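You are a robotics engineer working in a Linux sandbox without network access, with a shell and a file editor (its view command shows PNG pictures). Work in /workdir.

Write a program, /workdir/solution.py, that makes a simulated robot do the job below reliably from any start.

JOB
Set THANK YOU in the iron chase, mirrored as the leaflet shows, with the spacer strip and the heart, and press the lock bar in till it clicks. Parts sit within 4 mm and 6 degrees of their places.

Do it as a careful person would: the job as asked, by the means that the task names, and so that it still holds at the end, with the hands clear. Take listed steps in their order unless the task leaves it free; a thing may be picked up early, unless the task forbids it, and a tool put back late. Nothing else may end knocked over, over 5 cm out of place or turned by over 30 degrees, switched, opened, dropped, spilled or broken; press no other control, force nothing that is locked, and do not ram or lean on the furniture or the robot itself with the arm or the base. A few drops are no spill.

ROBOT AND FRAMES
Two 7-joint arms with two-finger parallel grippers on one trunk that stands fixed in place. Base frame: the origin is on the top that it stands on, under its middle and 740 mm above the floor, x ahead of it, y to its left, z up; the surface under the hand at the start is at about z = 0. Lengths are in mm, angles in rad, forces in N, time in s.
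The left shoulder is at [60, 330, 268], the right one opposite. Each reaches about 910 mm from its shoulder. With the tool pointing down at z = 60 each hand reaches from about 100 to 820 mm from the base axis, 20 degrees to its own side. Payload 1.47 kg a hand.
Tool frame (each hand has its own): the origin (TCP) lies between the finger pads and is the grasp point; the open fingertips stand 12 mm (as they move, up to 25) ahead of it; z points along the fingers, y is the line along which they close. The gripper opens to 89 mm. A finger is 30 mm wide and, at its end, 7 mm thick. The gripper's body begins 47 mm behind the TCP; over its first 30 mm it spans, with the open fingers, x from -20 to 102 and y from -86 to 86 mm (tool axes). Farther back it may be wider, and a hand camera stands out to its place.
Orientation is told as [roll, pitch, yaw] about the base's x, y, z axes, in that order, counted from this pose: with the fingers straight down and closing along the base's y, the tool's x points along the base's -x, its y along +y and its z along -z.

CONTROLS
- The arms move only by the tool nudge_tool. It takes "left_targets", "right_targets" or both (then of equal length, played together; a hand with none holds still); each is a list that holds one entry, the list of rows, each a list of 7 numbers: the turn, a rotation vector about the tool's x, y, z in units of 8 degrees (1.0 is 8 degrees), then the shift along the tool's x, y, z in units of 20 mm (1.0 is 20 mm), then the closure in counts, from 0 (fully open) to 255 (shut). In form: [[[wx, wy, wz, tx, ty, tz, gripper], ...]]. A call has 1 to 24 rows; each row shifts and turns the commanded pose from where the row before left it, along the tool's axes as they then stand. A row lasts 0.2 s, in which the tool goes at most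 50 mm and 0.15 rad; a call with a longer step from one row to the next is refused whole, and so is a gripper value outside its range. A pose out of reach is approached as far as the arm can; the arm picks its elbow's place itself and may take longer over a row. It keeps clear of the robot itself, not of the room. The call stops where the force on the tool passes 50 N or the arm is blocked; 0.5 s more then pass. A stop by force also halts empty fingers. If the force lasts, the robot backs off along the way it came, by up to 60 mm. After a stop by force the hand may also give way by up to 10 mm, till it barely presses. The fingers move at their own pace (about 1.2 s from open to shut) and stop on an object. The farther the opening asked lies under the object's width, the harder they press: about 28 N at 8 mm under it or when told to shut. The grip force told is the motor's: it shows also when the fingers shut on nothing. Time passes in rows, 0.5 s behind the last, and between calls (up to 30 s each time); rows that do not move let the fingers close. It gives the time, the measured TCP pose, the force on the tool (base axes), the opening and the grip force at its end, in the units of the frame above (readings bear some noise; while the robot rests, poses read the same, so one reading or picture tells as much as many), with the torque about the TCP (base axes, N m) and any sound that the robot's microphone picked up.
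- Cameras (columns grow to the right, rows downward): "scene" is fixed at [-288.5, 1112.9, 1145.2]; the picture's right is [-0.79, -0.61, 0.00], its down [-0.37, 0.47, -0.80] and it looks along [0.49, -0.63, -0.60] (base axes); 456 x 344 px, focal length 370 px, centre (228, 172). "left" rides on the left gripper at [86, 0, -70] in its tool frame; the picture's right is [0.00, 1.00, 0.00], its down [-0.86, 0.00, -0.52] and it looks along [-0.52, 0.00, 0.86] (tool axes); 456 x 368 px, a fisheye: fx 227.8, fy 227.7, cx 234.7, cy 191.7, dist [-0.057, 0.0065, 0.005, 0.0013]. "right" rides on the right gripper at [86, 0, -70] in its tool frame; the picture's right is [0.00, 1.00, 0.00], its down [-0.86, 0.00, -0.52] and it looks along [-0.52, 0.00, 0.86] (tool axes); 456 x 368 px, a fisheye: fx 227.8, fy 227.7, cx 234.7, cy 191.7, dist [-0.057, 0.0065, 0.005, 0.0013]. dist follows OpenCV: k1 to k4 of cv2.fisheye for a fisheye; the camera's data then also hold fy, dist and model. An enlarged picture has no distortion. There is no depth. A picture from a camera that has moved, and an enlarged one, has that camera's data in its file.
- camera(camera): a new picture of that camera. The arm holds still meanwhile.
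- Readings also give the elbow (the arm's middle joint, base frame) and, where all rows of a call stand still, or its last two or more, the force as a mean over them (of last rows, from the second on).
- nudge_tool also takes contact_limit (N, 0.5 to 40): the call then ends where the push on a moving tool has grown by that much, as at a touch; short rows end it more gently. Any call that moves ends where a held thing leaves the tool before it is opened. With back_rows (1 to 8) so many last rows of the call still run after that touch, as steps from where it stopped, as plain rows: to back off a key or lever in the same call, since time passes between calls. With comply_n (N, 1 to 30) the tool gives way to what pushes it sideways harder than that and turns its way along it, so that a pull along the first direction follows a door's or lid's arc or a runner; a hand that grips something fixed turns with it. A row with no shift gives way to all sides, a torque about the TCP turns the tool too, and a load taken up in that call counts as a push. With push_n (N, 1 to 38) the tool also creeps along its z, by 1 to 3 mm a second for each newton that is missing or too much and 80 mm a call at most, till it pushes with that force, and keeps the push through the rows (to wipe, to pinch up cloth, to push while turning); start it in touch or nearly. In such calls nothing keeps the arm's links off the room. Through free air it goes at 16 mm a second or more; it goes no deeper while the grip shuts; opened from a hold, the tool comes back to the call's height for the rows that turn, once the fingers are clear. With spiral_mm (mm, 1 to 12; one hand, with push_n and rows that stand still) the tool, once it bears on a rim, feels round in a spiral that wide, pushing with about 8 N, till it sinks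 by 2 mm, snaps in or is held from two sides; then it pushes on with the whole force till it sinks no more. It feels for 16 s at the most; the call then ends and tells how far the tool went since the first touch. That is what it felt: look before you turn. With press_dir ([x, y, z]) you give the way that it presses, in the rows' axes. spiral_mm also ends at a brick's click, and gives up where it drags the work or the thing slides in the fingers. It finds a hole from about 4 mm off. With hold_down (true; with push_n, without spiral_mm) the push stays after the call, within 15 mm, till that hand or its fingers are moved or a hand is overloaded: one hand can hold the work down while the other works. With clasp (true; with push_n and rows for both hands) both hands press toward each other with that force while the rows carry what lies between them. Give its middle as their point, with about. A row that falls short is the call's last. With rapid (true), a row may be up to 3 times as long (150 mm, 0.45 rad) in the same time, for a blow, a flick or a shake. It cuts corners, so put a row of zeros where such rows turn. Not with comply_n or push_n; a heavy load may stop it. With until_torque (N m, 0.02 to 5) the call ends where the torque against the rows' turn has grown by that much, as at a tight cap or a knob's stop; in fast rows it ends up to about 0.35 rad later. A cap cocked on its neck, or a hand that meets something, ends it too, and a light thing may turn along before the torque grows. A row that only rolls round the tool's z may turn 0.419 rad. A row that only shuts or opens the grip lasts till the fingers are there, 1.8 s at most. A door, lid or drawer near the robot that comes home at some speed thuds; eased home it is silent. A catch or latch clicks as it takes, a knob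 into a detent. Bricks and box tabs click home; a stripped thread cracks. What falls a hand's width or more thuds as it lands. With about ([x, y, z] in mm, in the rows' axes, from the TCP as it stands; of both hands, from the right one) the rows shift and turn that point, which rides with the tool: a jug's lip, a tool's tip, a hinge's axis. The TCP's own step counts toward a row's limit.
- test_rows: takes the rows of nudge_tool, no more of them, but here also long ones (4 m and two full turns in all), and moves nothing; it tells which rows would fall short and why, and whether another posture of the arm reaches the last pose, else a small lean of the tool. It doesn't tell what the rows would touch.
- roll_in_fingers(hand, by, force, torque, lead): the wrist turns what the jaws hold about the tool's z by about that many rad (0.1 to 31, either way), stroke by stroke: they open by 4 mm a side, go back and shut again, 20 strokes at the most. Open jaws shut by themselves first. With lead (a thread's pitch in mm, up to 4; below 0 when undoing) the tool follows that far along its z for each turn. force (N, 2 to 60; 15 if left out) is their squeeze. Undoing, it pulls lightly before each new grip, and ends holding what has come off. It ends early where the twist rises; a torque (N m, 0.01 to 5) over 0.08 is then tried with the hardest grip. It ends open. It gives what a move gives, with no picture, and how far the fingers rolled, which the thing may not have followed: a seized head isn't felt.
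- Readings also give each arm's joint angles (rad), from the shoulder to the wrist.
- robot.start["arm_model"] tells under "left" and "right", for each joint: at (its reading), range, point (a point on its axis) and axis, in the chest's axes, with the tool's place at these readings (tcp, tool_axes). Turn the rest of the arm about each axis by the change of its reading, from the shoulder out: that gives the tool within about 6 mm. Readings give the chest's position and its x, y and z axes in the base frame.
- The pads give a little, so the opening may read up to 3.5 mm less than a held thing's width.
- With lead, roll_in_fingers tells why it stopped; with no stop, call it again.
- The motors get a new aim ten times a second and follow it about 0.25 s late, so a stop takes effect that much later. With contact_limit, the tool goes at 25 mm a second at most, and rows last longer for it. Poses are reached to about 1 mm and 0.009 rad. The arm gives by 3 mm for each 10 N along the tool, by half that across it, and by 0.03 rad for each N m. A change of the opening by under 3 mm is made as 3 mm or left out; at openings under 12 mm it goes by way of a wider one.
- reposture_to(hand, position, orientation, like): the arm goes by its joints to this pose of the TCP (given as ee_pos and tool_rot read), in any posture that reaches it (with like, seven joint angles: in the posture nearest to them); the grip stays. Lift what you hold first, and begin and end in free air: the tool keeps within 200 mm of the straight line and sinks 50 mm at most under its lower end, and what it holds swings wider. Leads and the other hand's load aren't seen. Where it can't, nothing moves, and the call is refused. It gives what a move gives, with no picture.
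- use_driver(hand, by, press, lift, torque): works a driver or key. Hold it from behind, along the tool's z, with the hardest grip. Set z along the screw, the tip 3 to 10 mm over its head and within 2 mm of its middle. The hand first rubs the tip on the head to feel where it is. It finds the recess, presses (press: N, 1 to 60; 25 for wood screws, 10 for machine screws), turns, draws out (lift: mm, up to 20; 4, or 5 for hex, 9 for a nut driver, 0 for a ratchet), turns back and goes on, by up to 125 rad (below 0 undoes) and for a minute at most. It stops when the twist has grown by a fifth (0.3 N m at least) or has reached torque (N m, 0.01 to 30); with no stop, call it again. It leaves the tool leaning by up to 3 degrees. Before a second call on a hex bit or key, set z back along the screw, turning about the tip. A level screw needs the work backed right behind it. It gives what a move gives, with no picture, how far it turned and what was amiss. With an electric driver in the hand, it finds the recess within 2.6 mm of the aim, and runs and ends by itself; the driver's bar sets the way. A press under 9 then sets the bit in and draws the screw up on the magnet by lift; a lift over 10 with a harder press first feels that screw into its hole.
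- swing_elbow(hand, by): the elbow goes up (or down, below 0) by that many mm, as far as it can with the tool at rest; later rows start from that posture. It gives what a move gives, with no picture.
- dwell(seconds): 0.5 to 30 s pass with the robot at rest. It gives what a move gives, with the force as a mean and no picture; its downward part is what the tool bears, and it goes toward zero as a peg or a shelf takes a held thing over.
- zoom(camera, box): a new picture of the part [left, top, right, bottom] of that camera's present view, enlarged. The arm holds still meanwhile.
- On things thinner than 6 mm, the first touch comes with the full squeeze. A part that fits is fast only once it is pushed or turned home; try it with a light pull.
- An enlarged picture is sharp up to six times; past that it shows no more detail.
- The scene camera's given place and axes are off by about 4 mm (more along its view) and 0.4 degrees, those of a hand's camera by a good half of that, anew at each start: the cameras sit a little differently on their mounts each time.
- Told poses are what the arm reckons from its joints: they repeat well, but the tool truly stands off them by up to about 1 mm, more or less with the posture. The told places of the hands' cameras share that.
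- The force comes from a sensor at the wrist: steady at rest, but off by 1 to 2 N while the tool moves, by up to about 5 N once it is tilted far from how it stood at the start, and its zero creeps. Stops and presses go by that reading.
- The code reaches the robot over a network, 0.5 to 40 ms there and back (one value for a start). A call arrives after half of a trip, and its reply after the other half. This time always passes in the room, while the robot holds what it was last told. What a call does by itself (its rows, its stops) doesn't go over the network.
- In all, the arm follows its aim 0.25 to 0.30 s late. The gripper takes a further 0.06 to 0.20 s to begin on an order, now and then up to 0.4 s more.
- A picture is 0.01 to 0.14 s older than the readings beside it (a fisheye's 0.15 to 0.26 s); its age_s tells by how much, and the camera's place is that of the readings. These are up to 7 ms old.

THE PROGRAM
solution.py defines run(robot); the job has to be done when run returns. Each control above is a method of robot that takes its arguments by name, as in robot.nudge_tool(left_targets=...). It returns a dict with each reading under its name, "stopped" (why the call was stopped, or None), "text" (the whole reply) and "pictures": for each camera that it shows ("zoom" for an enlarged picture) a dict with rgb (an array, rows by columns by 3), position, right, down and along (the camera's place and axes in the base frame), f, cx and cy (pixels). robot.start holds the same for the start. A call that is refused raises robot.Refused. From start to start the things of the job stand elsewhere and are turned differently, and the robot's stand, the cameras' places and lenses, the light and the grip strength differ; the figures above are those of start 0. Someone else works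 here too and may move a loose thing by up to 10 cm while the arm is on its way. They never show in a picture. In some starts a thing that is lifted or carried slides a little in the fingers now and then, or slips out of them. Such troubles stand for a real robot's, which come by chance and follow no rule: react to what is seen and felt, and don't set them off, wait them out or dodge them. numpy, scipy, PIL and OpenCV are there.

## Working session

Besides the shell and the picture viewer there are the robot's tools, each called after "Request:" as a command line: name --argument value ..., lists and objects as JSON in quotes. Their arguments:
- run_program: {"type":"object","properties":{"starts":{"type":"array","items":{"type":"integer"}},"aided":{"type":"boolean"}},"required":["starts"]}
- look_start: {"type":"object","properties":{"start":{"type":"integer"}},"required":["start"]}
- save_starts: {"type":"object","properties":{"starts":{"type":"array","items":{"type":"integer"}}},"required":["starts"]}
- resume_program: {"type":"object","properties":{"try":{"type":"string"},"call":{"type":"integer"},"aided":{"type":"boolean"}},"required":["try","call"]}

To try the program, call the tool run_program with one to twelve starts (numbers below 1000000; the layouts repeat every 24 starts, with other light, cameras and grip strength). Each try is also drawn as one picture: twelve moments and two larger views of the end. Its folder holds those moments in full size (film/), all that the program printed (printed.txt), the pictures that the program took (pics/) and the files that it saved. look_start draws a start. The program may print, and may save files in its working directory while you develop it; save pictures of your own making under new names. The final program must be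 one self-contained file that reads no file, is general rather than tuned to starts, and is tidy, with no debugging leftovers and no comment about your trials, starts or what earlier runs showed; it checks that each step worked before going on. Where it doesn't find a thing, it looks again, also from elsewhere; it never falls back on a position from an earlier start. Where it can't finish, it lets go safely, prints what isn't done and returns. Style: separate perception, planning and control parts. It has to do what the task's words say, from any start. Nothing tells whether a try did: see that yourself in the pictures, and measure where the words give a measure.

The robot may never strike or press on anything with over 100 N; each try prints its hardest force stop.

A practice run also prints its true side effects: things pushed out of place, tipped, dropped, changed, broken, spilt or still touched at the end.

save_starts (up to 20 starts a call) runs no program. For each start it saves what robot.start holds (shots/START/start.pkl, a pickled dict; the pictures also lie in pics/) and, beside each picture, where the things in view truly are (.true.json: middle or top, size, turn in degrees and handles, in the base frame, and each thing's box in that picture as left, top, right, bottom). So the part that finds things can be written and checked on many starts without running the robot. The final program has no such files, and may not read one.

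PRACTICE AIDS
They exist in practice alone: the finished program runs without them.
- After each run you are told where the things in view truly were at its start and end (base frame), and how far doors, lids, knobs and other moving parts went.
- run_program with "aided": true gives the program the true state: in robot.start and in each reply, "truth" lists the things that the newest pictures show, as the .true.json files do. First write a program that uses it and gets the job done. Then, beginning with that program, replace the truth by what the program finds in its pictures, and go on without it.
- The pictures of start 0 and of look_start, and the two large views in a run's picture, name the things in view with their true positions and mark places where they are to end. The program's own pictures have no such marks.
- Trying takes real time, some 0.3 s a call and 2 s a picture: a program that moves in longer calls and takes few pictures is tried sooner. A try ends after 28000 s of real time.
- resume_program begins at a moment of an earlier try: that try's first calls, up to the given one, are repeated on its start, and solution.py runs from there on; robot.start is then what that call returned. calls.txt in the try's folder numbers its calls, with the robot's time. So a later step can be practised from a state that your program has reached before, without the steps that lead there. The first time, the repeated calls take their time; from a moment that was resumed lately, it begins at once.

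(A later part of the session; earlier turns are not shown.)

Request:
run_program --starts '[25,26,27,28,29,31,32,33,34,35,36,37]' --aided true

```text
start 25: the program ran to its end; ended at 24 s after 32 calls; force stops 0; side effects: none; picture: runs/010_start25/film.png
truly, at the start (base frame, mm): iron chase middle [190.0, 101.0, 18.0], turned -7.0 degrees; letter t block middle [152.0, 613.0, 18.0], turned -155.0 degrees; letter h block middle [375.0, 117.0, 20.0], turned 157.0 degrees; letter a block middle [447.0, 300.0, 20.0], turned -145.0 degrees; letter n block middle [89.0, 226.0, 12.0], turned -163.0 degrees; letter k block middle [314.0, 624.0, 20.0], turned -139.0 degrees; letter y block middle [226.0, 585.0, 20.0], turned 157.0 degrees; letter o block middle [447.0, 566.0, 20.0], turned -71.0 degrees; letter u block middle [147.0, -174.0, 17.0], turned 138.0 degrees; heart block middle [312.0, -87.0, 20.0], turned -62.0 degrees; spacer strip middle [381.0, 225.0, 17.0], turned 104.0 degrees; lock bar middle [447.0, 456.0, 16.0], turned 100.0 degrees; receipt printer plug middle [770.0, 30.0, 186.0], turned 90.0 degrees; outlet box middle [770.0, 30.0, 172.0], turned 90.0 degrees; letter l block middle [310.0, 560.0, 20.0], turned -100.0 degrees; wood type leaflet middle [584.0, 390.0, 133.0], turned -90.0 degrees
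truly, at the end (base frame, mm): iron chase middle [190.0, 101.0, 18.0], turned -7.0 degrees; letter t block middle [152.0, 613.0, 18.0], turned -155.0 degrees; letter h block middle [375.0, 117.0, 20.0], turned 157.0 degrees; letter a block middle [447.0, 300.0, 20.0], turned -145.0 degrees; letter n block middle [89.0, 226.0, 12.0], turned -163.0 degrees; letter k block middle [314.0, 624.0, 20.0], turned -139.0 degrees; letter y block middle [226.0, 585.0, 20.0], turned 157.0 degrees; letter o block middle [447.0, 566.0, 20.0], turned -71.0 degrees; letter u block middle [147.0, -174.0, 17.0], turned 138.0 degrees; heart block middle [312.0, -87.0, 20.0], turned -62.0 degrees; spacer strip middle [381.0, 225.0, 17.0], turned 104.0 degrees; lock bar middle [447.0, 456.0, 16.0], turned 100.0 degrees; letter l block middle [310.0, 560.0, 20.0], turned -100.0 degrees; letter e block middle [225.0, 420.0, 20.0], turned -86.0 degrees

start 26: the program ran to its end; ended at 23 s after 32 calls; force stops 0; side effects: none; picture: runs/010_start26/film.png
truly, at the start (base frame, mm): iron chase middle [207.0, 140.0, 17.0], turned -95.0 degrees; letter t block middle [226.0, 587.0, 20.0], turned -41.0 degrees; letter h block middle [359.0, -22.0, 20.0], turned 124.0 degrees; letter a block middle [200.0, 338.0, 17.0], turned -43.0 degrees; letter n block middle [275.0, 300.0, 20.0], turned -94.0 degrees; letter k block middle [335.0, 421.0, 20.0], turned 163.0 degrees; letter y block middle [401.0, 195.0, 20.0], turned 163.0 degrees; letter o block middle [492.0, 379.0, 20.0], turned -125.0 degrees; heart block middle [486.0, 19.0, 20.0], turned -134.0 degrees; spacer strip middle [191.0, 474.0, 5.0], turned 93.0 degrees; lock bar middle [469.0, 524.0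, 16.0], turned -137.0 degrees; green work mat middle [360.0, 150.0, 4.0], turned -90.0 degrees; letter l block middle [360.0, 510.0, 20.0], turned -100.0 degrees; letter e block middle [275.0, 370.0, 20.0], turned -86.0 degrees; wood type leaflet middle [634.0, 340.0, 133.0], turned -90.0 degrees; receipt printer plug middle [820.0, -20.0, 186.0], turned 90.0 degrees
truly, at the end (base frame, mm): iron chase middle [207.0, 140.0, 17.0], turned -95.0 degrees; letter t block middle [226.0, 587.0, 20.0], turned -41.0 degrees; letter h block middle [359.0, -22.0, 20.0], turned 124.0 degrees; letter a block middle [200.0, 338.0, 17.0], turned -43.0 degrees; letter n block middle [275.0, 300.0, 20.0], turned -94.0 degrees; letter k block middle [335.0, 421.0, 20.0], turned 163.0 degrees; letter y block middle [401.0, 195.0, 20.0], turned 163.0 degrees; letter o block middle [492.0, 379.0, 20.0], turned -125.0 degrees; letter u block middle [41.0, -138.0, 12.0], turned -133.0 degrees; heart block middle [486.0, 19.0, 20.0], turned -134.0 degrees; spacer strip middle [191.0, 474.0, 5.0], turned 93.0 degrees; lock bar middle [469.0, 524.0, 16.0], turned -137.0 degrees; letter l block middle [360.0, 510.0, 20.0], turned -100.0 degrees

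start 27: the program ran to its end; ended at 25 s after 32 calls; force stops 0; side effects: none; picture: runs/010_start27/film.png
truly, at the start (base frame, mm): iron chase middle [261.0, -17.0, 18.0], turned -22.0 degrees; letter t block middle [336.0, 206.0, 20.0], turned -98.0 degrees; letter h block middle [405.0, -335.0, 20.0], turned 143.0 degrees; letter a block middle [380.0, 481.0, 20.0], turned 9.0 degrees; letter n block middle [196.0, 124.0, 17.0], turned 140.0 degrees; letter k block middle [442.0, 219.0, 20.0], turned 102.0 degrees; letter y block middle [491.0, 93.0, 20.0], turned 89.0 degrees; letter o block middle [209.0, 367.0, 20.0], turned -178.0 degrees; letter u block middle [294.0, -408.0, 20.0], turned 149.0 degrees; heart block middle [501.0, -39.0, 20.0], turned 51.0 degrees; spacer strip middle [415.0, 98.0, 17.0], turned -116.0 degrees; lock bar middle [461.0, 461.0, 16.0], turned 93.0 degrees; green work mat middle [361.0, 49.0, 4.0], turned -89.0 degrees; letter l block middle [355.0, 409.0, 20.0], turned -99.0 degrees; wood type leaflet middle [643.0, 273.0, 133.0], turned -90.0 degrees; letter e block middle [273.0, 268.0, 20.0], turned -85.0 degrees
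truly, at the end (base frame, mm): iron chase middle [261.0, -17.0, 18.0], turned -22.0 degrees; letter t block middle [336.0, 206.0, 20.0], turned -98.0 degrees; letter h block middle [405.0, -335.0, 20.0], turned 143.0 degrees; letter a block middle [380.0, 481.0, 20.0], turned 9.0 degrees; letter n block middle [196.0, 124.0, 17.0], turned 140.0 degrees; letter k block middle [442.0, 219.0, 20.0], turned 102.0 degrees; letter y block middle [491.0, 93.0, 20.0], turned 89.0 degrees; letter o block middle [209.0, 367.0, 20.0], turned -178.0 degrees; letter u block middle [294.0, -408.0, 20.0], turned 149.0 degrees; heart block middle [501.0, -39.0, 20.0], turned 51.0 degrees; spacer strip middle [415.0, 98.0, 17.0], turned -116.0 degrees; lock bar middle [461.0, 461.0, 16.0], turned 93.0 degrees

start 28: the program ran to its end; ended at 23 s after 32 calls; force stops 0; side effects: none; picture: runs/010_start28/film.png
truly, at the start (base frame, mm): iron chase middle [234.0, 99.0, 18.0], turned -90.0 degrees; letter t block middle [230.0, 232.0, 20.0], turned 128.0 degrees; letter h block middle [371.0, -164.0, 20.0], turned -32.0 degrees; letter a block middle [195.0, 310.0, 18.0], turned -43.0 degrees; letter n block middle [304.0, -57.0, 20.0], turned -38.0 degrees; letter k block middle [440.0, 378.0, 20.0], turned -59.0 degrees; letter y block middle [366.0, 250.0, 20.0], turned -138.0 degrees; letter o block middle [383.0, 92.0, 20.0], turned -69.0 degrees; heart block middle [537.0, -44.0, 16.0], turned -61.0 degrees; spacer strip middle [492.0, 207.0, 17.0], turned 89.0 degrees; lock bar middle [432.0, 484.0, 16.0], turned 109.0 degrees; letter l block middle [353.0, 427.0, 20.0], turned -99.0 degrees; green work mat middle [356.0, 67.0, 4.0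], turned -90.0 degrees; wood type leaflet middle [626.0, 247.0, 133.0], turned -91.0 degrees; letter e block middle [270.0, 286.0, 20.0], turned -85.0 degrees; receipt printer plug middle [820.0, -120.0, 186.0], turned 90.0 degrees
truly, at the end (base frame, mm): iron chase middle [234.0, 99.0, 18.0], turned -90.0 degrees; letter t block middle [230.0, 232.0, 20.0], turned 128.0 degrees; letter h block middle [371.0, -164.0, 20.0], turned -32.0 degrees; letter a block middle [195.0, 310.0, 18.0], turned -43.0 degrees; letter n block middle [304.0, -57.0, 20.0], turned -38.0 degrees; letter k block middle [440.0, 378.0, 20.0], turned -59.0 degrees; letter y block middle [366.0, 250.0, 20.0], turned -138.0 degrees; letter o block middle [383.0, 92.0, 20.0], turned -69.0 degrees; letter u block middle [193.0, -470.0, 12.0], turned 18.0 degrees; heart block middle [537.0, -44.0, 16.0], turned -61.0 degrees; spacer strip middle [492.0, 207.0, 17.0], turned 89.0 degrees; lock bar middle [432.0, 484.0, 16.0], turned 109.0 degrees

start 29: the program ran to its end; ended at 25 s after 32 calls; force stops 0; side effects: none; picture: runs/010_start29/film.png
truly, at the start (base frame, mm): iron chase middle [238.0, -11.0, 18.0], turned 75.0 degrees; letter t block middle [487.0, 394.0, 20.0], turned -72.0 degrees; letter h block middle [533.0, 38.0, 15.0], turned 151.0 degrees; letter a block middle [295.0, 551.0, 20.0], turned -27.0 degrees; letter n block middle [294.0, 274.0, 20.0], turned 22.0 degrees; letter k block middle [223.0, 451.0, 20.0], turned 9.0 degrees; letter y block middle [392.0, 296.0, 20.0], turned 37.0 degrees; letter o block middle [492.0, 481.0, 20.0], turned -115.0 degrees; letter u block middle [296.0, -326.0, 16.0], turned -4.0 degrees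; heart block middle [482.0, -41.0, 20.0], turned -123.0 degrees; spacer strip middle [472.0, 176.0, 17.0], turned 66.0 degrees; lock bar middle [440.0, 500.0, 19.0], turned -95.0 degrees; letter l block middle [360.0, 510.0, 20.0], turned -100.0 degrees; receipt printer plug middle [820.0, -20.0, 186.0], turned 90.0 degrees; outlet box middle [820.0, -20.0, 172.0], turned 90.0 degrees; wood type leaflet middle [634.0, 340.0, 133.0], turned -90.0 degrees
truly, at the end (base frame, mm): iron chase middle [238.0, -11.0, 18.0], turned 75.0 degrees; letter t block middle [487.0, 394.0, 20.0], turned -72.0 degrees; letter h block middle [533.0, 38.0, 15.0], turned 151.0 degrees; letter a block middle [295.0, 551.0, 20.0], turned -27.0 degrees; letter n block middle [294.0, 274.0, 20.0], turned 22.0 degrees; letter k block middle [223.0, 451.0, 20.0], turned 9.0 degrees; letter y block middle [392.0, 296.0, 20.0], turned 37.0 degrees; letter o block middle [492.0, 481.0, 20.0], turned -115.0 degrees; letter u block middle [296.0, -326.0, 16.0], turned -4.0 degrees; heart block middle [482.0, -41.0, 20.0], turned -123.0 degrees; spacer strip middle [472.0, 176.0, 17.0], turned 66.0 degrees; lock bar middle [440.0, 500.0, 19.0], turned -95.0 degrees; letter l block middle [360.0, 510.0, 20.0], turned -100.0 degrees

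start 31: the program ran to its end; ended at 24 s after 32 calls; force stops 0; side effects: none; picture: runs/010_start31/film.png
truly, at the start (base frame, mm): iron chase middle [217.0, 5.0, 18.0], turned -177.0 degrees; letter t block middle [293.0, 162.0, 20.0], turned 39.0 degrees; letter h block middle [403.0, -112.0, 20.0], turned -1.0 degrees; letter a block middle [152.0, 219.0, 18.0], turned 49.0 degrees; letter n block middle [185.0, 131.0, 20.0], turned 46.0 degrees; letter k block middle [440.0, 313.0, 20.0], turned 166.0 degrees; letter y block middle [293.0, 290.0, 20.0], turned 69.0 degrees; letter o block middle [285.0, 418.0, 20.0], turned 45.0 degrees; letter u block middle [227.0, -354.0, 20.0], turned -88.0 degrees; heart block middle [384.0, -284.0, 20.0], turned -44.0 degrees; spacer strip middle [162.0, 419.0, 17.0], turned 168.0 degrees; lock bar middle [388.0, 184.0, 16.0], turned 119.0 degrees; wood type leaflet middle [582.0, 179.0, 133.0], turned -93.0 degrees; green work mat middle [310.0, 0.0, 4.0], turned -90.0 degrees; letter l block middle [310.0, 360.0, 20.0], turned -100.0 degrees; receipt printer plug middle [770.0, -170.0, 186.0], turned 90.0 degrees
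truly, at the end (base frame, mm): iron chase middle [217.0, 5.0, 18.0], turned -177.0 degrees; letter t block middle [293.0, 162.0, 20.0], turned 39.0 degrees; letter h block middle [403.0, -112.0, 20.0], turned -1.0 degrees; letter a block middle [152.0, 219.0, 18.0], turned 49.0 degrees; letter n block middle [185.0, 131.0, 20.0], turned 46.0 degrees; letter k block middle [440.0, 313.0, 20.0], turned 166.0 degrees; letter y block middle [293.0, 290.0, 20.0], turned 69.0 degrees; letter o block middle [285.0, 418.0, 20.0], turned 45.0 degrees; letter u block middle [227.0, -354.0, 20.0], turned -88.0 degrees; heart block middle [384.0, -284.0, 20.0], turned -44.0 degrees; spacer strip middle [162.0, 419.0, 17.0], turned 168.0 degrees; lock bar middle [388.0, 184.0, 16.0], turned 119.0 degrees

start 32: the program ran to its end; ended at 23 s after 32 calls; force stops 0; side effects: none; picture: runs/010_start32/film.png
truly, at the start (base frame, mm): iron chase middle [238.0, 29.0, 18.0], turned -82.0 degrees; letter t block middle [453.0, 453.0, 20.0], turned -43.0 degrees; letter h block middle [500.0, -67.0, 20.0], turned 146.0 degrees; letter a block middle [195.0, 326.0, 17.0], turned -40.0 degrees; letter n block middle [231.0, 203.0, 20.0], turned -59.0 degrees; letter k block middle [392.0, 519.0, 18.0], turned 169.0 degrees; letter y block middle [497.0, 318.0, 20.0], turned 98.0 degrees; letter o block middle [457.0, 73.0, 20.0], turned 169.0 degrees; letter u block middle [213.0, -105.0, 20.0], turned -66.0 degrees; heart block middle [419.0, -33.0, 20.0], turned -153.0 degrees; spacer strip middle [400.0, 198.0, 17.0], turned 49.0 degrees; lock bar middle [200.0, 499.0, 15.0], turned -42.0 degrees; letter l block middle [360.0, 410.0, 20.0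], turned -100.0 degrees; letter e block middle [275.0, 270.0, 20.0], turned -86.0 degrees; green work mat middle [360.0, 50.0, 4.0], turned -90.0 degrees; wood type leaflet middle [638.0, 241.0, 133.0], turned -89.0 degrees
truly, at the end (base frame, mm): iron chase middle [238.0, 29.0, 18.0], turned -82.0 degrees; letter t block middle [453.0, 453.0, 20.0], turned -43.0 degrees; letter h block middle [500.0, -67.0, 20.0], turned 146.0 degrees; letter a block middle [195.0, 326.0, 17.0], turned -40.0 degrees; letter n block middle [231.0, 203.0, 20.0], turned -59.0 degrees; letter k block middle [392.0, 519.0, 18.0], turned 169.0 degrees; letter y block middle [497.0, 318.0, 20.0], turned 98.0 degrees; letter o block middle [457.0, 73.0, 20.0], turned 169.0 degrees; letter u block middle [213.0, -105.0, 20.0], turned -66.0 degrees; heart block middle [419.0, -33.0, 20.0], turned -153.0 degrees; spacer strip middle [400.0, 198.0, 17.0], turned 49.0 degrees; lock bar middle [200.0, 499.0, 15.0], turned -42.0 degrees

start 33: the program ran to its end; ended at 24 s after 32 calls; force stops 0; side effects: none; picture: runs/010_start33/film.png
truly, at the start (base frame, mm): iron chase middle [158.0, -42.0, 17.0], turned 173.0 degrees; letter t block middle [323.0, 386.0, 20.0], turned 45.0 degrees; letter h block middle [470.0, -29.0, 17.0], turned 68.0 degrees; letter a block middle [179.0, 598.0, 20.0], turned 159.0 degrees; letter n block middle [265.0, 352.0, 20.0], turned -10.0 degrees; letter k block middle [367.0, 238.0, 20.0], turned -103.0 degrees; letter y block middle [364.0, 467.0, 20.0], turned 1.0 degrees; letter o block middle [172.0, 483.0, 20.0], turned -29.0 degrees; letter u block middle [164.0, -159.0, 20.0], turned 124.0 degrees; heart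 block middle [375.0, 105.0, 20.0], turned 167.0 degrees; spacer strip middle [387.0, 349.0, 17.0], turned -86.0 degrees; lock bar middle [337.0, 639.0, 16.0], turned 4.0 degrees; letter l block middle [310.0, 560.0, 20.0], turned -100.0 degrees; green work mat middle [310.0, 200.0, 4.0], turned -90.0 degrees; letter e block middle [225.0, 420.0, 20.0], turned -86.0 degrees; receipt printer plug middle [770.0, 30.0, 186.0], turned 90.0 degrees
truly, at the end (base frame, mm): iron chase middle [158.0, -42.0, 17.0], turned 173.0 degrees; letter t block middle [323.0, 386.0, 20.0], turned 45.0 degrees; letter h block middle [470.0, -29.0, 17.0], turned 68.0 degrees; letter a block middle [179.0, 598.0, 20.0], turned 159.0 degrees; letter n block middle [265.0, 352.0, 20.0], turned -10.0 degrees; letter k block middle [367.0, 238.0, 20.0], turned -103.0 degrees; letter y block middle [364.0, 467.0, 20.0], turned 1.0 degrees; letter o block middle [172.0, 483.0, 20.0], turned -29.0 degrees; letter u block middle [164.0, -159.0, 20.0], turned 124.0 degrees; heart block middle [375.0, 105.0, 20.0], turned 167.0 degrees; spacer strip middle [387.0, 349.0, 17.0], turned -86.0 degrees; lock bar middle [337.0, 639.0, 16.0], turned 4.0 degrees; letter l block middle [310.0, 560.0, 20.0], turned -100.0 degrees; letter e block middle [225.0, 420.0, 20.0], turned -86.0 degrees

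start 34: the program ran to its end; ended at 23 s after 32 calls; force stops 0; side effects: none; picture: runs/010_start34/film.png
truly, at the start (base frame, mm): iron chase middle [252.0, 67.0, 18.0], turned -172.0 degrees; letter t block middle [335.0, 303.0, 20.0], turned 97.0 degrees; letter h block middle [428.0, -64.0, 20.0], turned -29.0 degrees; letter a block middle [206.0, 501.0, 19.0], turned -65.0 degrees; letter n block middle [259.0, -82.0, 20.0], turned 38.0 degrees; letter k block middle [194.0, 400.0, 19.0], turned 81.0 degrees; letter y block middle [383.0, 85.0, 20.0], turned 69.0 degrees; letter o block middle [307.0, 490.0, 20.0], turned -64.0 degrees; letter u block middle [220.0, -404.0, 20.0], turned -128.0 degrees; heart block middle [542.0, -226.0, 12.0], turned 174.0 degrees; spacer strip middle [469.0, 112.0, 17.0], turned -124.0 degrees; lock bar middle [484.0, 465.0, 16.0], turned 86.0 degrees; green work mat middle [351.0, 36.0, 4.0], turned -90.0 degrees; letter l block middle [349.0, 396.0, 20.0], turned -100.0 degrees; wood type leaflet middle [629.0, 294.0, 133.0], turned -90.0 degrees; receipt printer plug middle [820.0, -120.0, 186.0], turned 90.0 degrees
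truly, at the end (base frame, mm): iron chase middle [252.0, 67.0, 18.0], turned -172.0 degrees; letter t block middle [335.0, 303.0, 20.0], turned 97.0 degrees; letter h block middle [428.0, -64.0, 20.0], turned -29.0 degrees; letter a block middle [206.0, 501.0, 19.0], turned -65.0 degrees; letter n block middle [259.0, -82.0, 20.0], turned 38.0 degrees; letter k block middle [194.0, 400.0, 19.0], turned 81.0 degrees; letter y block middle [383.0, 85.0, 20.0], turned 69.0 degrees; letter o block middle [307.0, 490.0, 20.0], turned -64.0 degrees; letter u block middle [220.0, -404.0, 20.0], turned -128.0 degrees; heart block middle [542.0, -226.0, 12.0], turned 174.0 degrees; spacer strip middle [469.0, 112.0, 17.0], turned -124.0 degrees; lock bar middle [484.0, 465.0, 16.0], turned 86.0 degrees

start 35: the program ran to its end; ended at 24 s after 32 calls; force stops 0; side effects: none; picture: runs/010_start35/film.png
truly, at the start (base frame, mm): iron chase middle [179.0, 29.0, 18.0], turned -110.0 degrees; letter t block middle [405.0, 104.0, 20.0], turned 46.0 degrees; letter h block middle [411.0, -110.0, 20.0], turned -79.0 degrees; letter a block middle [448.0, 453.0, 20.0], turned -19.0 degrees; letter n block middle [140.0, 187.0, 16.0], turned 73.0 degrees; letter k block middle [189.0, 403.0, 20.0], turned 9.0 degrees; letter y block middle [438.0, 263.0, 20.0], turned -85.0 degrees; letter o block middle [424.0, 356.0, 20.0], turned -109.0 degrees; letter u block middle [176.0, -400.0, 20.0], turned -46.0 degrees; heart block middle [476.0, -331.0, 17.0], turned -122.0 degrees; spacer strip middle [336.0, 215.0, 17.0], turned -1.0 degrees; lock bar middle [349.0, 506.0, 16.0], turned 29.0 degrees; wood type leaflet middle [584.0, 240.0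, 133.0], turned -90.0 degrees; receipt printer plug middle [770.0, -120.0, 186.0], turned 90.0 degrees; outlet box middle [770.0, -120.0, 172.0], turned 90.0 degrees; green work mat middle [310.0, 50.0, 4.0], turned -90.0 degrees
truly, at the end (base frame, mm): iron chase middle [179.0, 29.0, 18.0], turned -110.0 degrees; letter t block middle [405.0, 104.0, 20.0], turned 46.0 degrees; letter h block middle [411.0, -110.0, 20.0], turned -79.0 degrees; letter a block middle [448.0, 453.0, 20.0], turned -19.0 degrees; letter n block middle [140.0, 187.0, 16.0], turned 73.0 degrees; letter k block middle [189.0, 403.0, 20.0], turned 9.0 degrees; letter y block middle [438.0, 263.0, 20.0], turned -85.0 degrees; letter o block middle [424.0, 356.0, 20.0], turned -109.0 degrees; letter u block middle [176.0, -400.0, 20.0], turned -46.0 degrees; heart block middle [476.0, -331.0, 17.0], turned -122.0 degrees; spacer strip middle [336.0, 215.0, 17.0], turned -1.0 degrees; lock bar middle [349.0, 506.0, 16.0], turned 29.0 degrees; letter l block middle [310.0, 410.0, 20.0], turned -100.0 degrees

start 36: the program ran to its end; ended at 22 s after 32 calls; force stops 0; side effects: none; picture: runs/010_start36/film.png
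truly, at the start (base frame, mm): iron chase middle [244.0, 169.0, 18.0], turned 103.0 degrees; letter t block middle [195.0, 426.0, 17.0], turned -119.0 degrees; letter h block middle [378.0, -18.0, 20.0], turned -166.0 degrees; letter a block middle [345.0, 308.0, 20.0], turned 8.0 degrees; letter n block middle [310.0, 23.0, 20.0], turned 31.0 degrees; letter k block middle [194.0, 347.0, 17.0], turned 44.0 degrees; letter y block middle [494.0, 282.0, 20.0], turned -129.0 degrees; letter o block middle [251.0, 579.0, 20.0], turned 105.0 degrees; letter u block middle [176.0, -135.0, 15.0], turned 60.0 degrees; heart block middle [483.0, -79.0, 20.0], turned -129.0 degrees; spacer strip middle [417.0, 361.0, 17.0], turned 10.0 degrees; lock bar middle [251.0, 493.0, 16.0], turned -176.0 degrees; green work mat middle [354.0, 149.0, 4.0], turned -90.0 degrees; outlet box middle [820.0, -20.0, 172.0], turned 90.0 degrees; wood type leaflet middle [634.0, 340.0, 133.0], turned -90.0 degrees; butterfly seal box middle [872.0, 109.0, 192.0], turned -92.0 degrees
truly, at the end (base frame, mm): iron chase middle [244.0, 169.0, 18.0], turned 103.0 degrees; letter t block middle [195.0, 426.0, 17.0], turned -119.0 degrees; letter h block middle [378.0, -18.0, 20.0], turned -166.0 degrees; letter a block middle [345.0, 308.0, 20.0], turned 8.0 degrees; letter n block middle [310.0, 23.0, 20.0], turned 31.0 degrees; letter k block middle [194.0, 347.0, 17.0], turned 44.0 degrees; letter y block middle [494.0, 282.0, 20.0], turned -129.0 degrees; letter o block middle [251.0, 579.0, 20.0], turned 105.0 degrees; letter u block middle [176.0, -135.0, 15.0], turned 60.0 degrees; heart block middle [483.0, -79.0, 20.0], turned -129.0 degrees; spacer strip middle [417.0, 361.0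, 17.0], turned 10.0 degrees; lock bar middle [251.0, 493.0, 16.0], turned -176.0 degrees; letter l block middle [356.0, 509.0, 20.0], turned -100.0 degrees

start 37: the program ran to its end; ended at 24 s after 32 calls; force stops 0; side effects: none; picture: runs/010_start37/film.png
truly, at the start (base frame, mm): iron chase middle [173.0, -492.0, 18.0], turned 179.0 degrees; letter t block middle [160.0, 93.0, 20.0], turned -146.0 degrees; letter h block middle [355.0, -410.0, 20.0], turned -100.0 degrees; letter a block middle [147.0, 219.0, 18.0], turned 101.0 degrees; letter n block middle [249.0, -377.0, 20.0], turned -101.0 degrees; letter k block middle [166.0, -28.0, 20.0], turned -65.0 degrees; letter y block middle [216.0, 235.0, 20.0], turned 66.0 degrees; letter o block middle [418.0, 191.0, 20.0], turned 176.0 degrees; letter u block middle [159.0, -321.0, 20.0], turned 152.0 degrees; heart block middle [366.0, -502.0, 20.0], turned 94.0 degrees; spacer strip middle [359.0, -80.0, 17.0], turned 154.0 degrees; lock bar middle [309.0, 48.0, 16.0], turned 85.0 degrees; receipt printer plug middle [770.0, -370.0, 186.0], turned 90.0 degrees; wood type leaflet middle [584.0, 70.0, 133.0], turned -89.0 degrees; outlet box middle [770.0, -370.0, 172.0], turned 90.0 degrees; butterfly seal box middle [822.0, -242.0, 192.0], turned -92.0 degrees
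truly, at the end (base frame, mm): iron chase middle [173.0, -492.0, 18.0], turned 179.0 degrees; letter t block middle [160.0, 93.0, 20.0], turned -146.0 degrees; letter h block middle [355.0, -410.0, 20.0], turned -100.0 degrees; letter a block middle [147.0, 219.0, 18.0], turned 101.0 degrees; letter n block middle [249.0, -377.0, 20.0], turned -101.0 degrees; letter k block middle [166.0, -28.0, 20.0], turned -65.0 degrees; letter y block middle [216.0, 235.0, 20.0], turned 66.0 degrees; letter o block middle [418.0, 191.0, 20.0], turned 176.0 degrees; letter u block middle [159.0, -321.0, 20.0], turned 152.0 degrees; heart block middle [366.0, -502.0, 20.0], turned 94.0 degrees; spacer strip middle [359.0, -80.0, 17.0], turned 154.0 degrees; lock bar middle [309.0, 48.0, 16.0], turned 85.0 degrees
```

```bash
cd /workdir; ls; ls src dev runs; cat src/a_geometry.py
```

```text
base.py
dev
kin0.py
m1.png
mont.py
pics
runs
shots
solution.py
src
start0
summ.py
summ.txt
dev:
blk.pkl
cal0.npy
fit0.py
geo1.py
geo2.py
geo3.py
geo4.py
kin1.py

runs:
003_start0
004_start0
005_start0
006_start0
007_start0
008_start4
009_start6
010_start25
010_start26
010_start27
010_start28
010_start29
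010_start31
010_start32
010_start33
010_start34
010_start35
010_start36
010_start37

src:
a_geometry.py
c_kinematics.py
e_control.py
"""Sets THANK YOU, mirrored, in the iron chase and presses the lock bar home.

Lengths are in mm, angles in rad, poses are 4 x 4 matrices.  The file has five
parts: geometry and models, perception, planning, control, and the job itself.
"""
from dataclasses import dataclass, field

import cv2
import numpy as np
from scipy.spatial.transform import Rotation

# =============================================================================
# Geometry and models
# =============================================================================

X, Y, Z = np.eye(3)
TOOL_DOWN = np.diag([-1.0, 1.0, -1.0])


def rotation(vector):
    return cv2.Rodrigues(np.asarray(vector, float))[0]


def rotation_vector(matrix):
    return Rotation.from_matrix(matrix).as_rotvec()


def pose(position=(0, 0, 0), axes=np.eye(3)):
    result = np.eye(4)
    result[:3, :3], result[:3, 3] = axes, position
    return result


def turn(vector):
    return pose(axes=rotation(vector))


def inverse(frame):
    return pose(-frame[:3, :3].T @ frame[:3, 3], frame[:3, :3].T)


def apply(frame, points):
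    return np.asarray(points, float) @ frame[:3, :3].T + frame[:3, 3]


def unit(vectors):
    return vectors / (np.linalg.norm(vectors, axis=-1, keepdims=True) + 1e-12)


def wrap(angle):
    return (angle + np.pi) % (2 * np.pi) - np.pi


def distance(a, b):
    """The shift and the angle between two poses."""
    return (np.linalg.norm(a[:3, 3] - b[:3, 3]),
            np.linalg.norm(rotation_vector(a[:3, :3].T @ b[:3, :3])))


def tool_pose(position, yaw, pitch=0.0):
    """Fingers down; at yaw 0 the camera is on the robot's side of the hand."""
    return pose(position, rotation(yaw * Z) @ rotation(pitch * Y) @ TOOL_DOWN)


def heading(frame):
    return np.arctan2(frame[1, 0], frame[0, 0])


def levelled(axes):
    """The nearest axes of which one is exactly vertical."""
    k = np.argmax(abs(axes[2]))
    up = axes[:, k] * np.sign(axes[2, k])
    return rotation(unit(np.cross(up, Z)) * np.arccos(min(up[2], 1.0))) @ axes


def arc(x, y, radius, first, last, steps=8):
    angles = np.radians(np.linspace(first, last, steps + 1))
    return [(x + radius * np.cos(a), y + radius * np.sin(a)) for a in angles]


def heart_outline():
    t = np.linspace(2 * np.pi, 0, 28, endpoint=False)
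    height = 13 * np.cos(t) - 5 * np.cos(2 * t) - 2 * np.cos(3 * t) - np.cos(4 * t)
    return list(zip(17.1 * np.sin(t) ** 3, 1.15 * height + 2.5))


def rectangle(x0, y0, x1, y1):
    return [(x0, y0), (x1, y0), (x1, y1), (x0, y1)]


@dataclass(eq=False)
class Shape:
    """A box about its middle (x wide, y toward the head, z up).

    The face outlines, counter-clockwise and holes clockwise, stand `relief` above it.
    """
    name: str
    size: tuple
    face: list = field(default_factory=list)
    relief: float = 0.0
    reversible: bool = False

    def __post_init__(self):
        self.half = np.array(self.size) / 2
        self.face = [np.array(outline, float) for outline in self.face]


def block(name, width, *face, reversible=False):
    return Shape(name, (width, 42.0, 20.0), list(face), 3.3, reversible)


BLOCKS = {shape.name: shape for shape in (
    block("T", 27.0, [(-11.5, 18.5), (-11.5, 12.3), (-3.2, 12.3), (-3.2, -18.5), (3.2, -18.5),
                      (3.2, 12.3), (11.5, 12.3), (11.5, 18.5)]),
    block("H", 28.0, [(-12, 18.5), (-12, -18.5), (-5.8, -18.5), (-5.8, -3.1), (5.8, -3.1),
                      (5.8, -18.5), (12, -18.5), (12, 18.5), (5.8, 18.5), (5.8, 3.1),
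                      (-5.8, 3.1), (-5.8, 18.5)], reversible=True),
    block("A", 30.0, [(-3.4, 18.5), (-13, -18.5), (-6.5, -18.5), (-4.4, -10.5), (4.4, -10.5),
                      (6.5, -18.5), (13, -18.5), (3.4, 18.5)],
          [(0, 6.5), (2.9, -4.7), (-2.9, -4.7)]),
    block("N", 29.0, [(-12.5, 18.5), (-12.5, -18.5), (-5.4, -18.5), (6.3, 5.3), (6.3, -18.5),
                      (12.5, -18.5), (12.5, 18.5), (5.4, 18.5), (-6.3, -5.3), (-6.3, 18.5)],
          reversible=True),
    block("K", 26.0, [(-11, 18.5), (-1.6, 1.6), (-11, -18.5), (-4.3, -18.5), (2.2, -4.7),
                      (4.8, -4.7), (4.8, -18.5), (11, -18.5), (11, 18.5), (4.8, 18.5), (4.8, 3),
                      (-4.4, 18.5)]),
    block("Y", 28.5, [(-12.25, 18.5), (-3.3, -1.8), (-3.3, -18.5), (3.3, -18.5), (3.3, -1.8),
                      (12.25, 18.5), (5.5, 18.5), (0, 6.3), (-5.5, 18.5)]),
    block("O", 30.5, arc(0, 5.25, 13.25, 0, 180) + arc(0, -5.25, 13.25, 180, 360),
          arc(0, 5.25, 7.05, 180, 0) + arc(0, -5.25, 7.05, 360, 180), reversible=True),
    block("U", 27.5, [(-11.75, 18.5)] + arc(0, -6.75, 11.75, 180, 360)
          + [(11.75, 18.5), (5.55, 18.5)] + arc(0, -6.75, 5.55, 360, 180) + [(-5.55, 18.5)]),
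    block("heart", 53.5, heart_outline(), arc(21.45, 0, 2.5, 0, 315, 7),
          arc(-21.45, 0, 2.5, 0, 315, 7)),
    block("L", 22.5, [(3.05, 18.5), (3.05, -12.3), (-9.25, -12.3), (-9.25, -18.5),
                      (9.25, -18.5), (9.25, 18.5)]),
    block("E", 24.5, [(-10.25, 18.5), (-10.25, 12.3), (4.05, 12.3), (4.05, 3.1), (-7, 3.1),
                      (-7, -3.1), (4.05, -3.1), (4.05, -12.3), (-10.25, -12.3), (-10.25, -18.5),
                      (10.25, -18.5), (10.25, 18.5)]),
)}
SPACER = Shape("spacer", (140.0, 9.0, 18.0), reversible=True)
LOCK_BAR = Shape("lock bar", (138.0, 16.0, 20.0),
                 [rectangle(-60, -2, -20, 2), rectangle(20, -2, 60, 2)], reversible=True)
CHASE = Shape("chase", (168.0, 136.0, 19.0), [rectangle(-26.4, 57, 26.4, 66.8)])
SHAPES = {**BLOCKS, **{shape.name: shape for shape in (SPACER, LOCK_BAR, CHASE)}}

BED = np.array([71.15, 55.15])          # half the room inside the chase
BED_Z = 4.0 - CHASE.half[2]             # its floor, from the chase's middle
MAT_TOP = 8.0
ROWS = (("K", "N", "A", "H", "T"), ("heart", "U", "O", "Y"))     # left to right, head up

FINGER_HALF_WIDTH = 15.0
FINGER_THICKNESS = 7.0
FULLY_OPEN = 88.8
CAMERA_IN_TOOL = pose((86, 0, -70), np.array([[0, -0.857, -0.515], [1, 0, 0], [0, -0.515, 0.857]]))


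def fingertip(opening):
    """How far the fingertips stand ahead of the TCP; their links swing on an arc."""
    return np.sqrt(55.0 ** 2 - (opening / 2 - 8.5) ** 2) - 30.4
```

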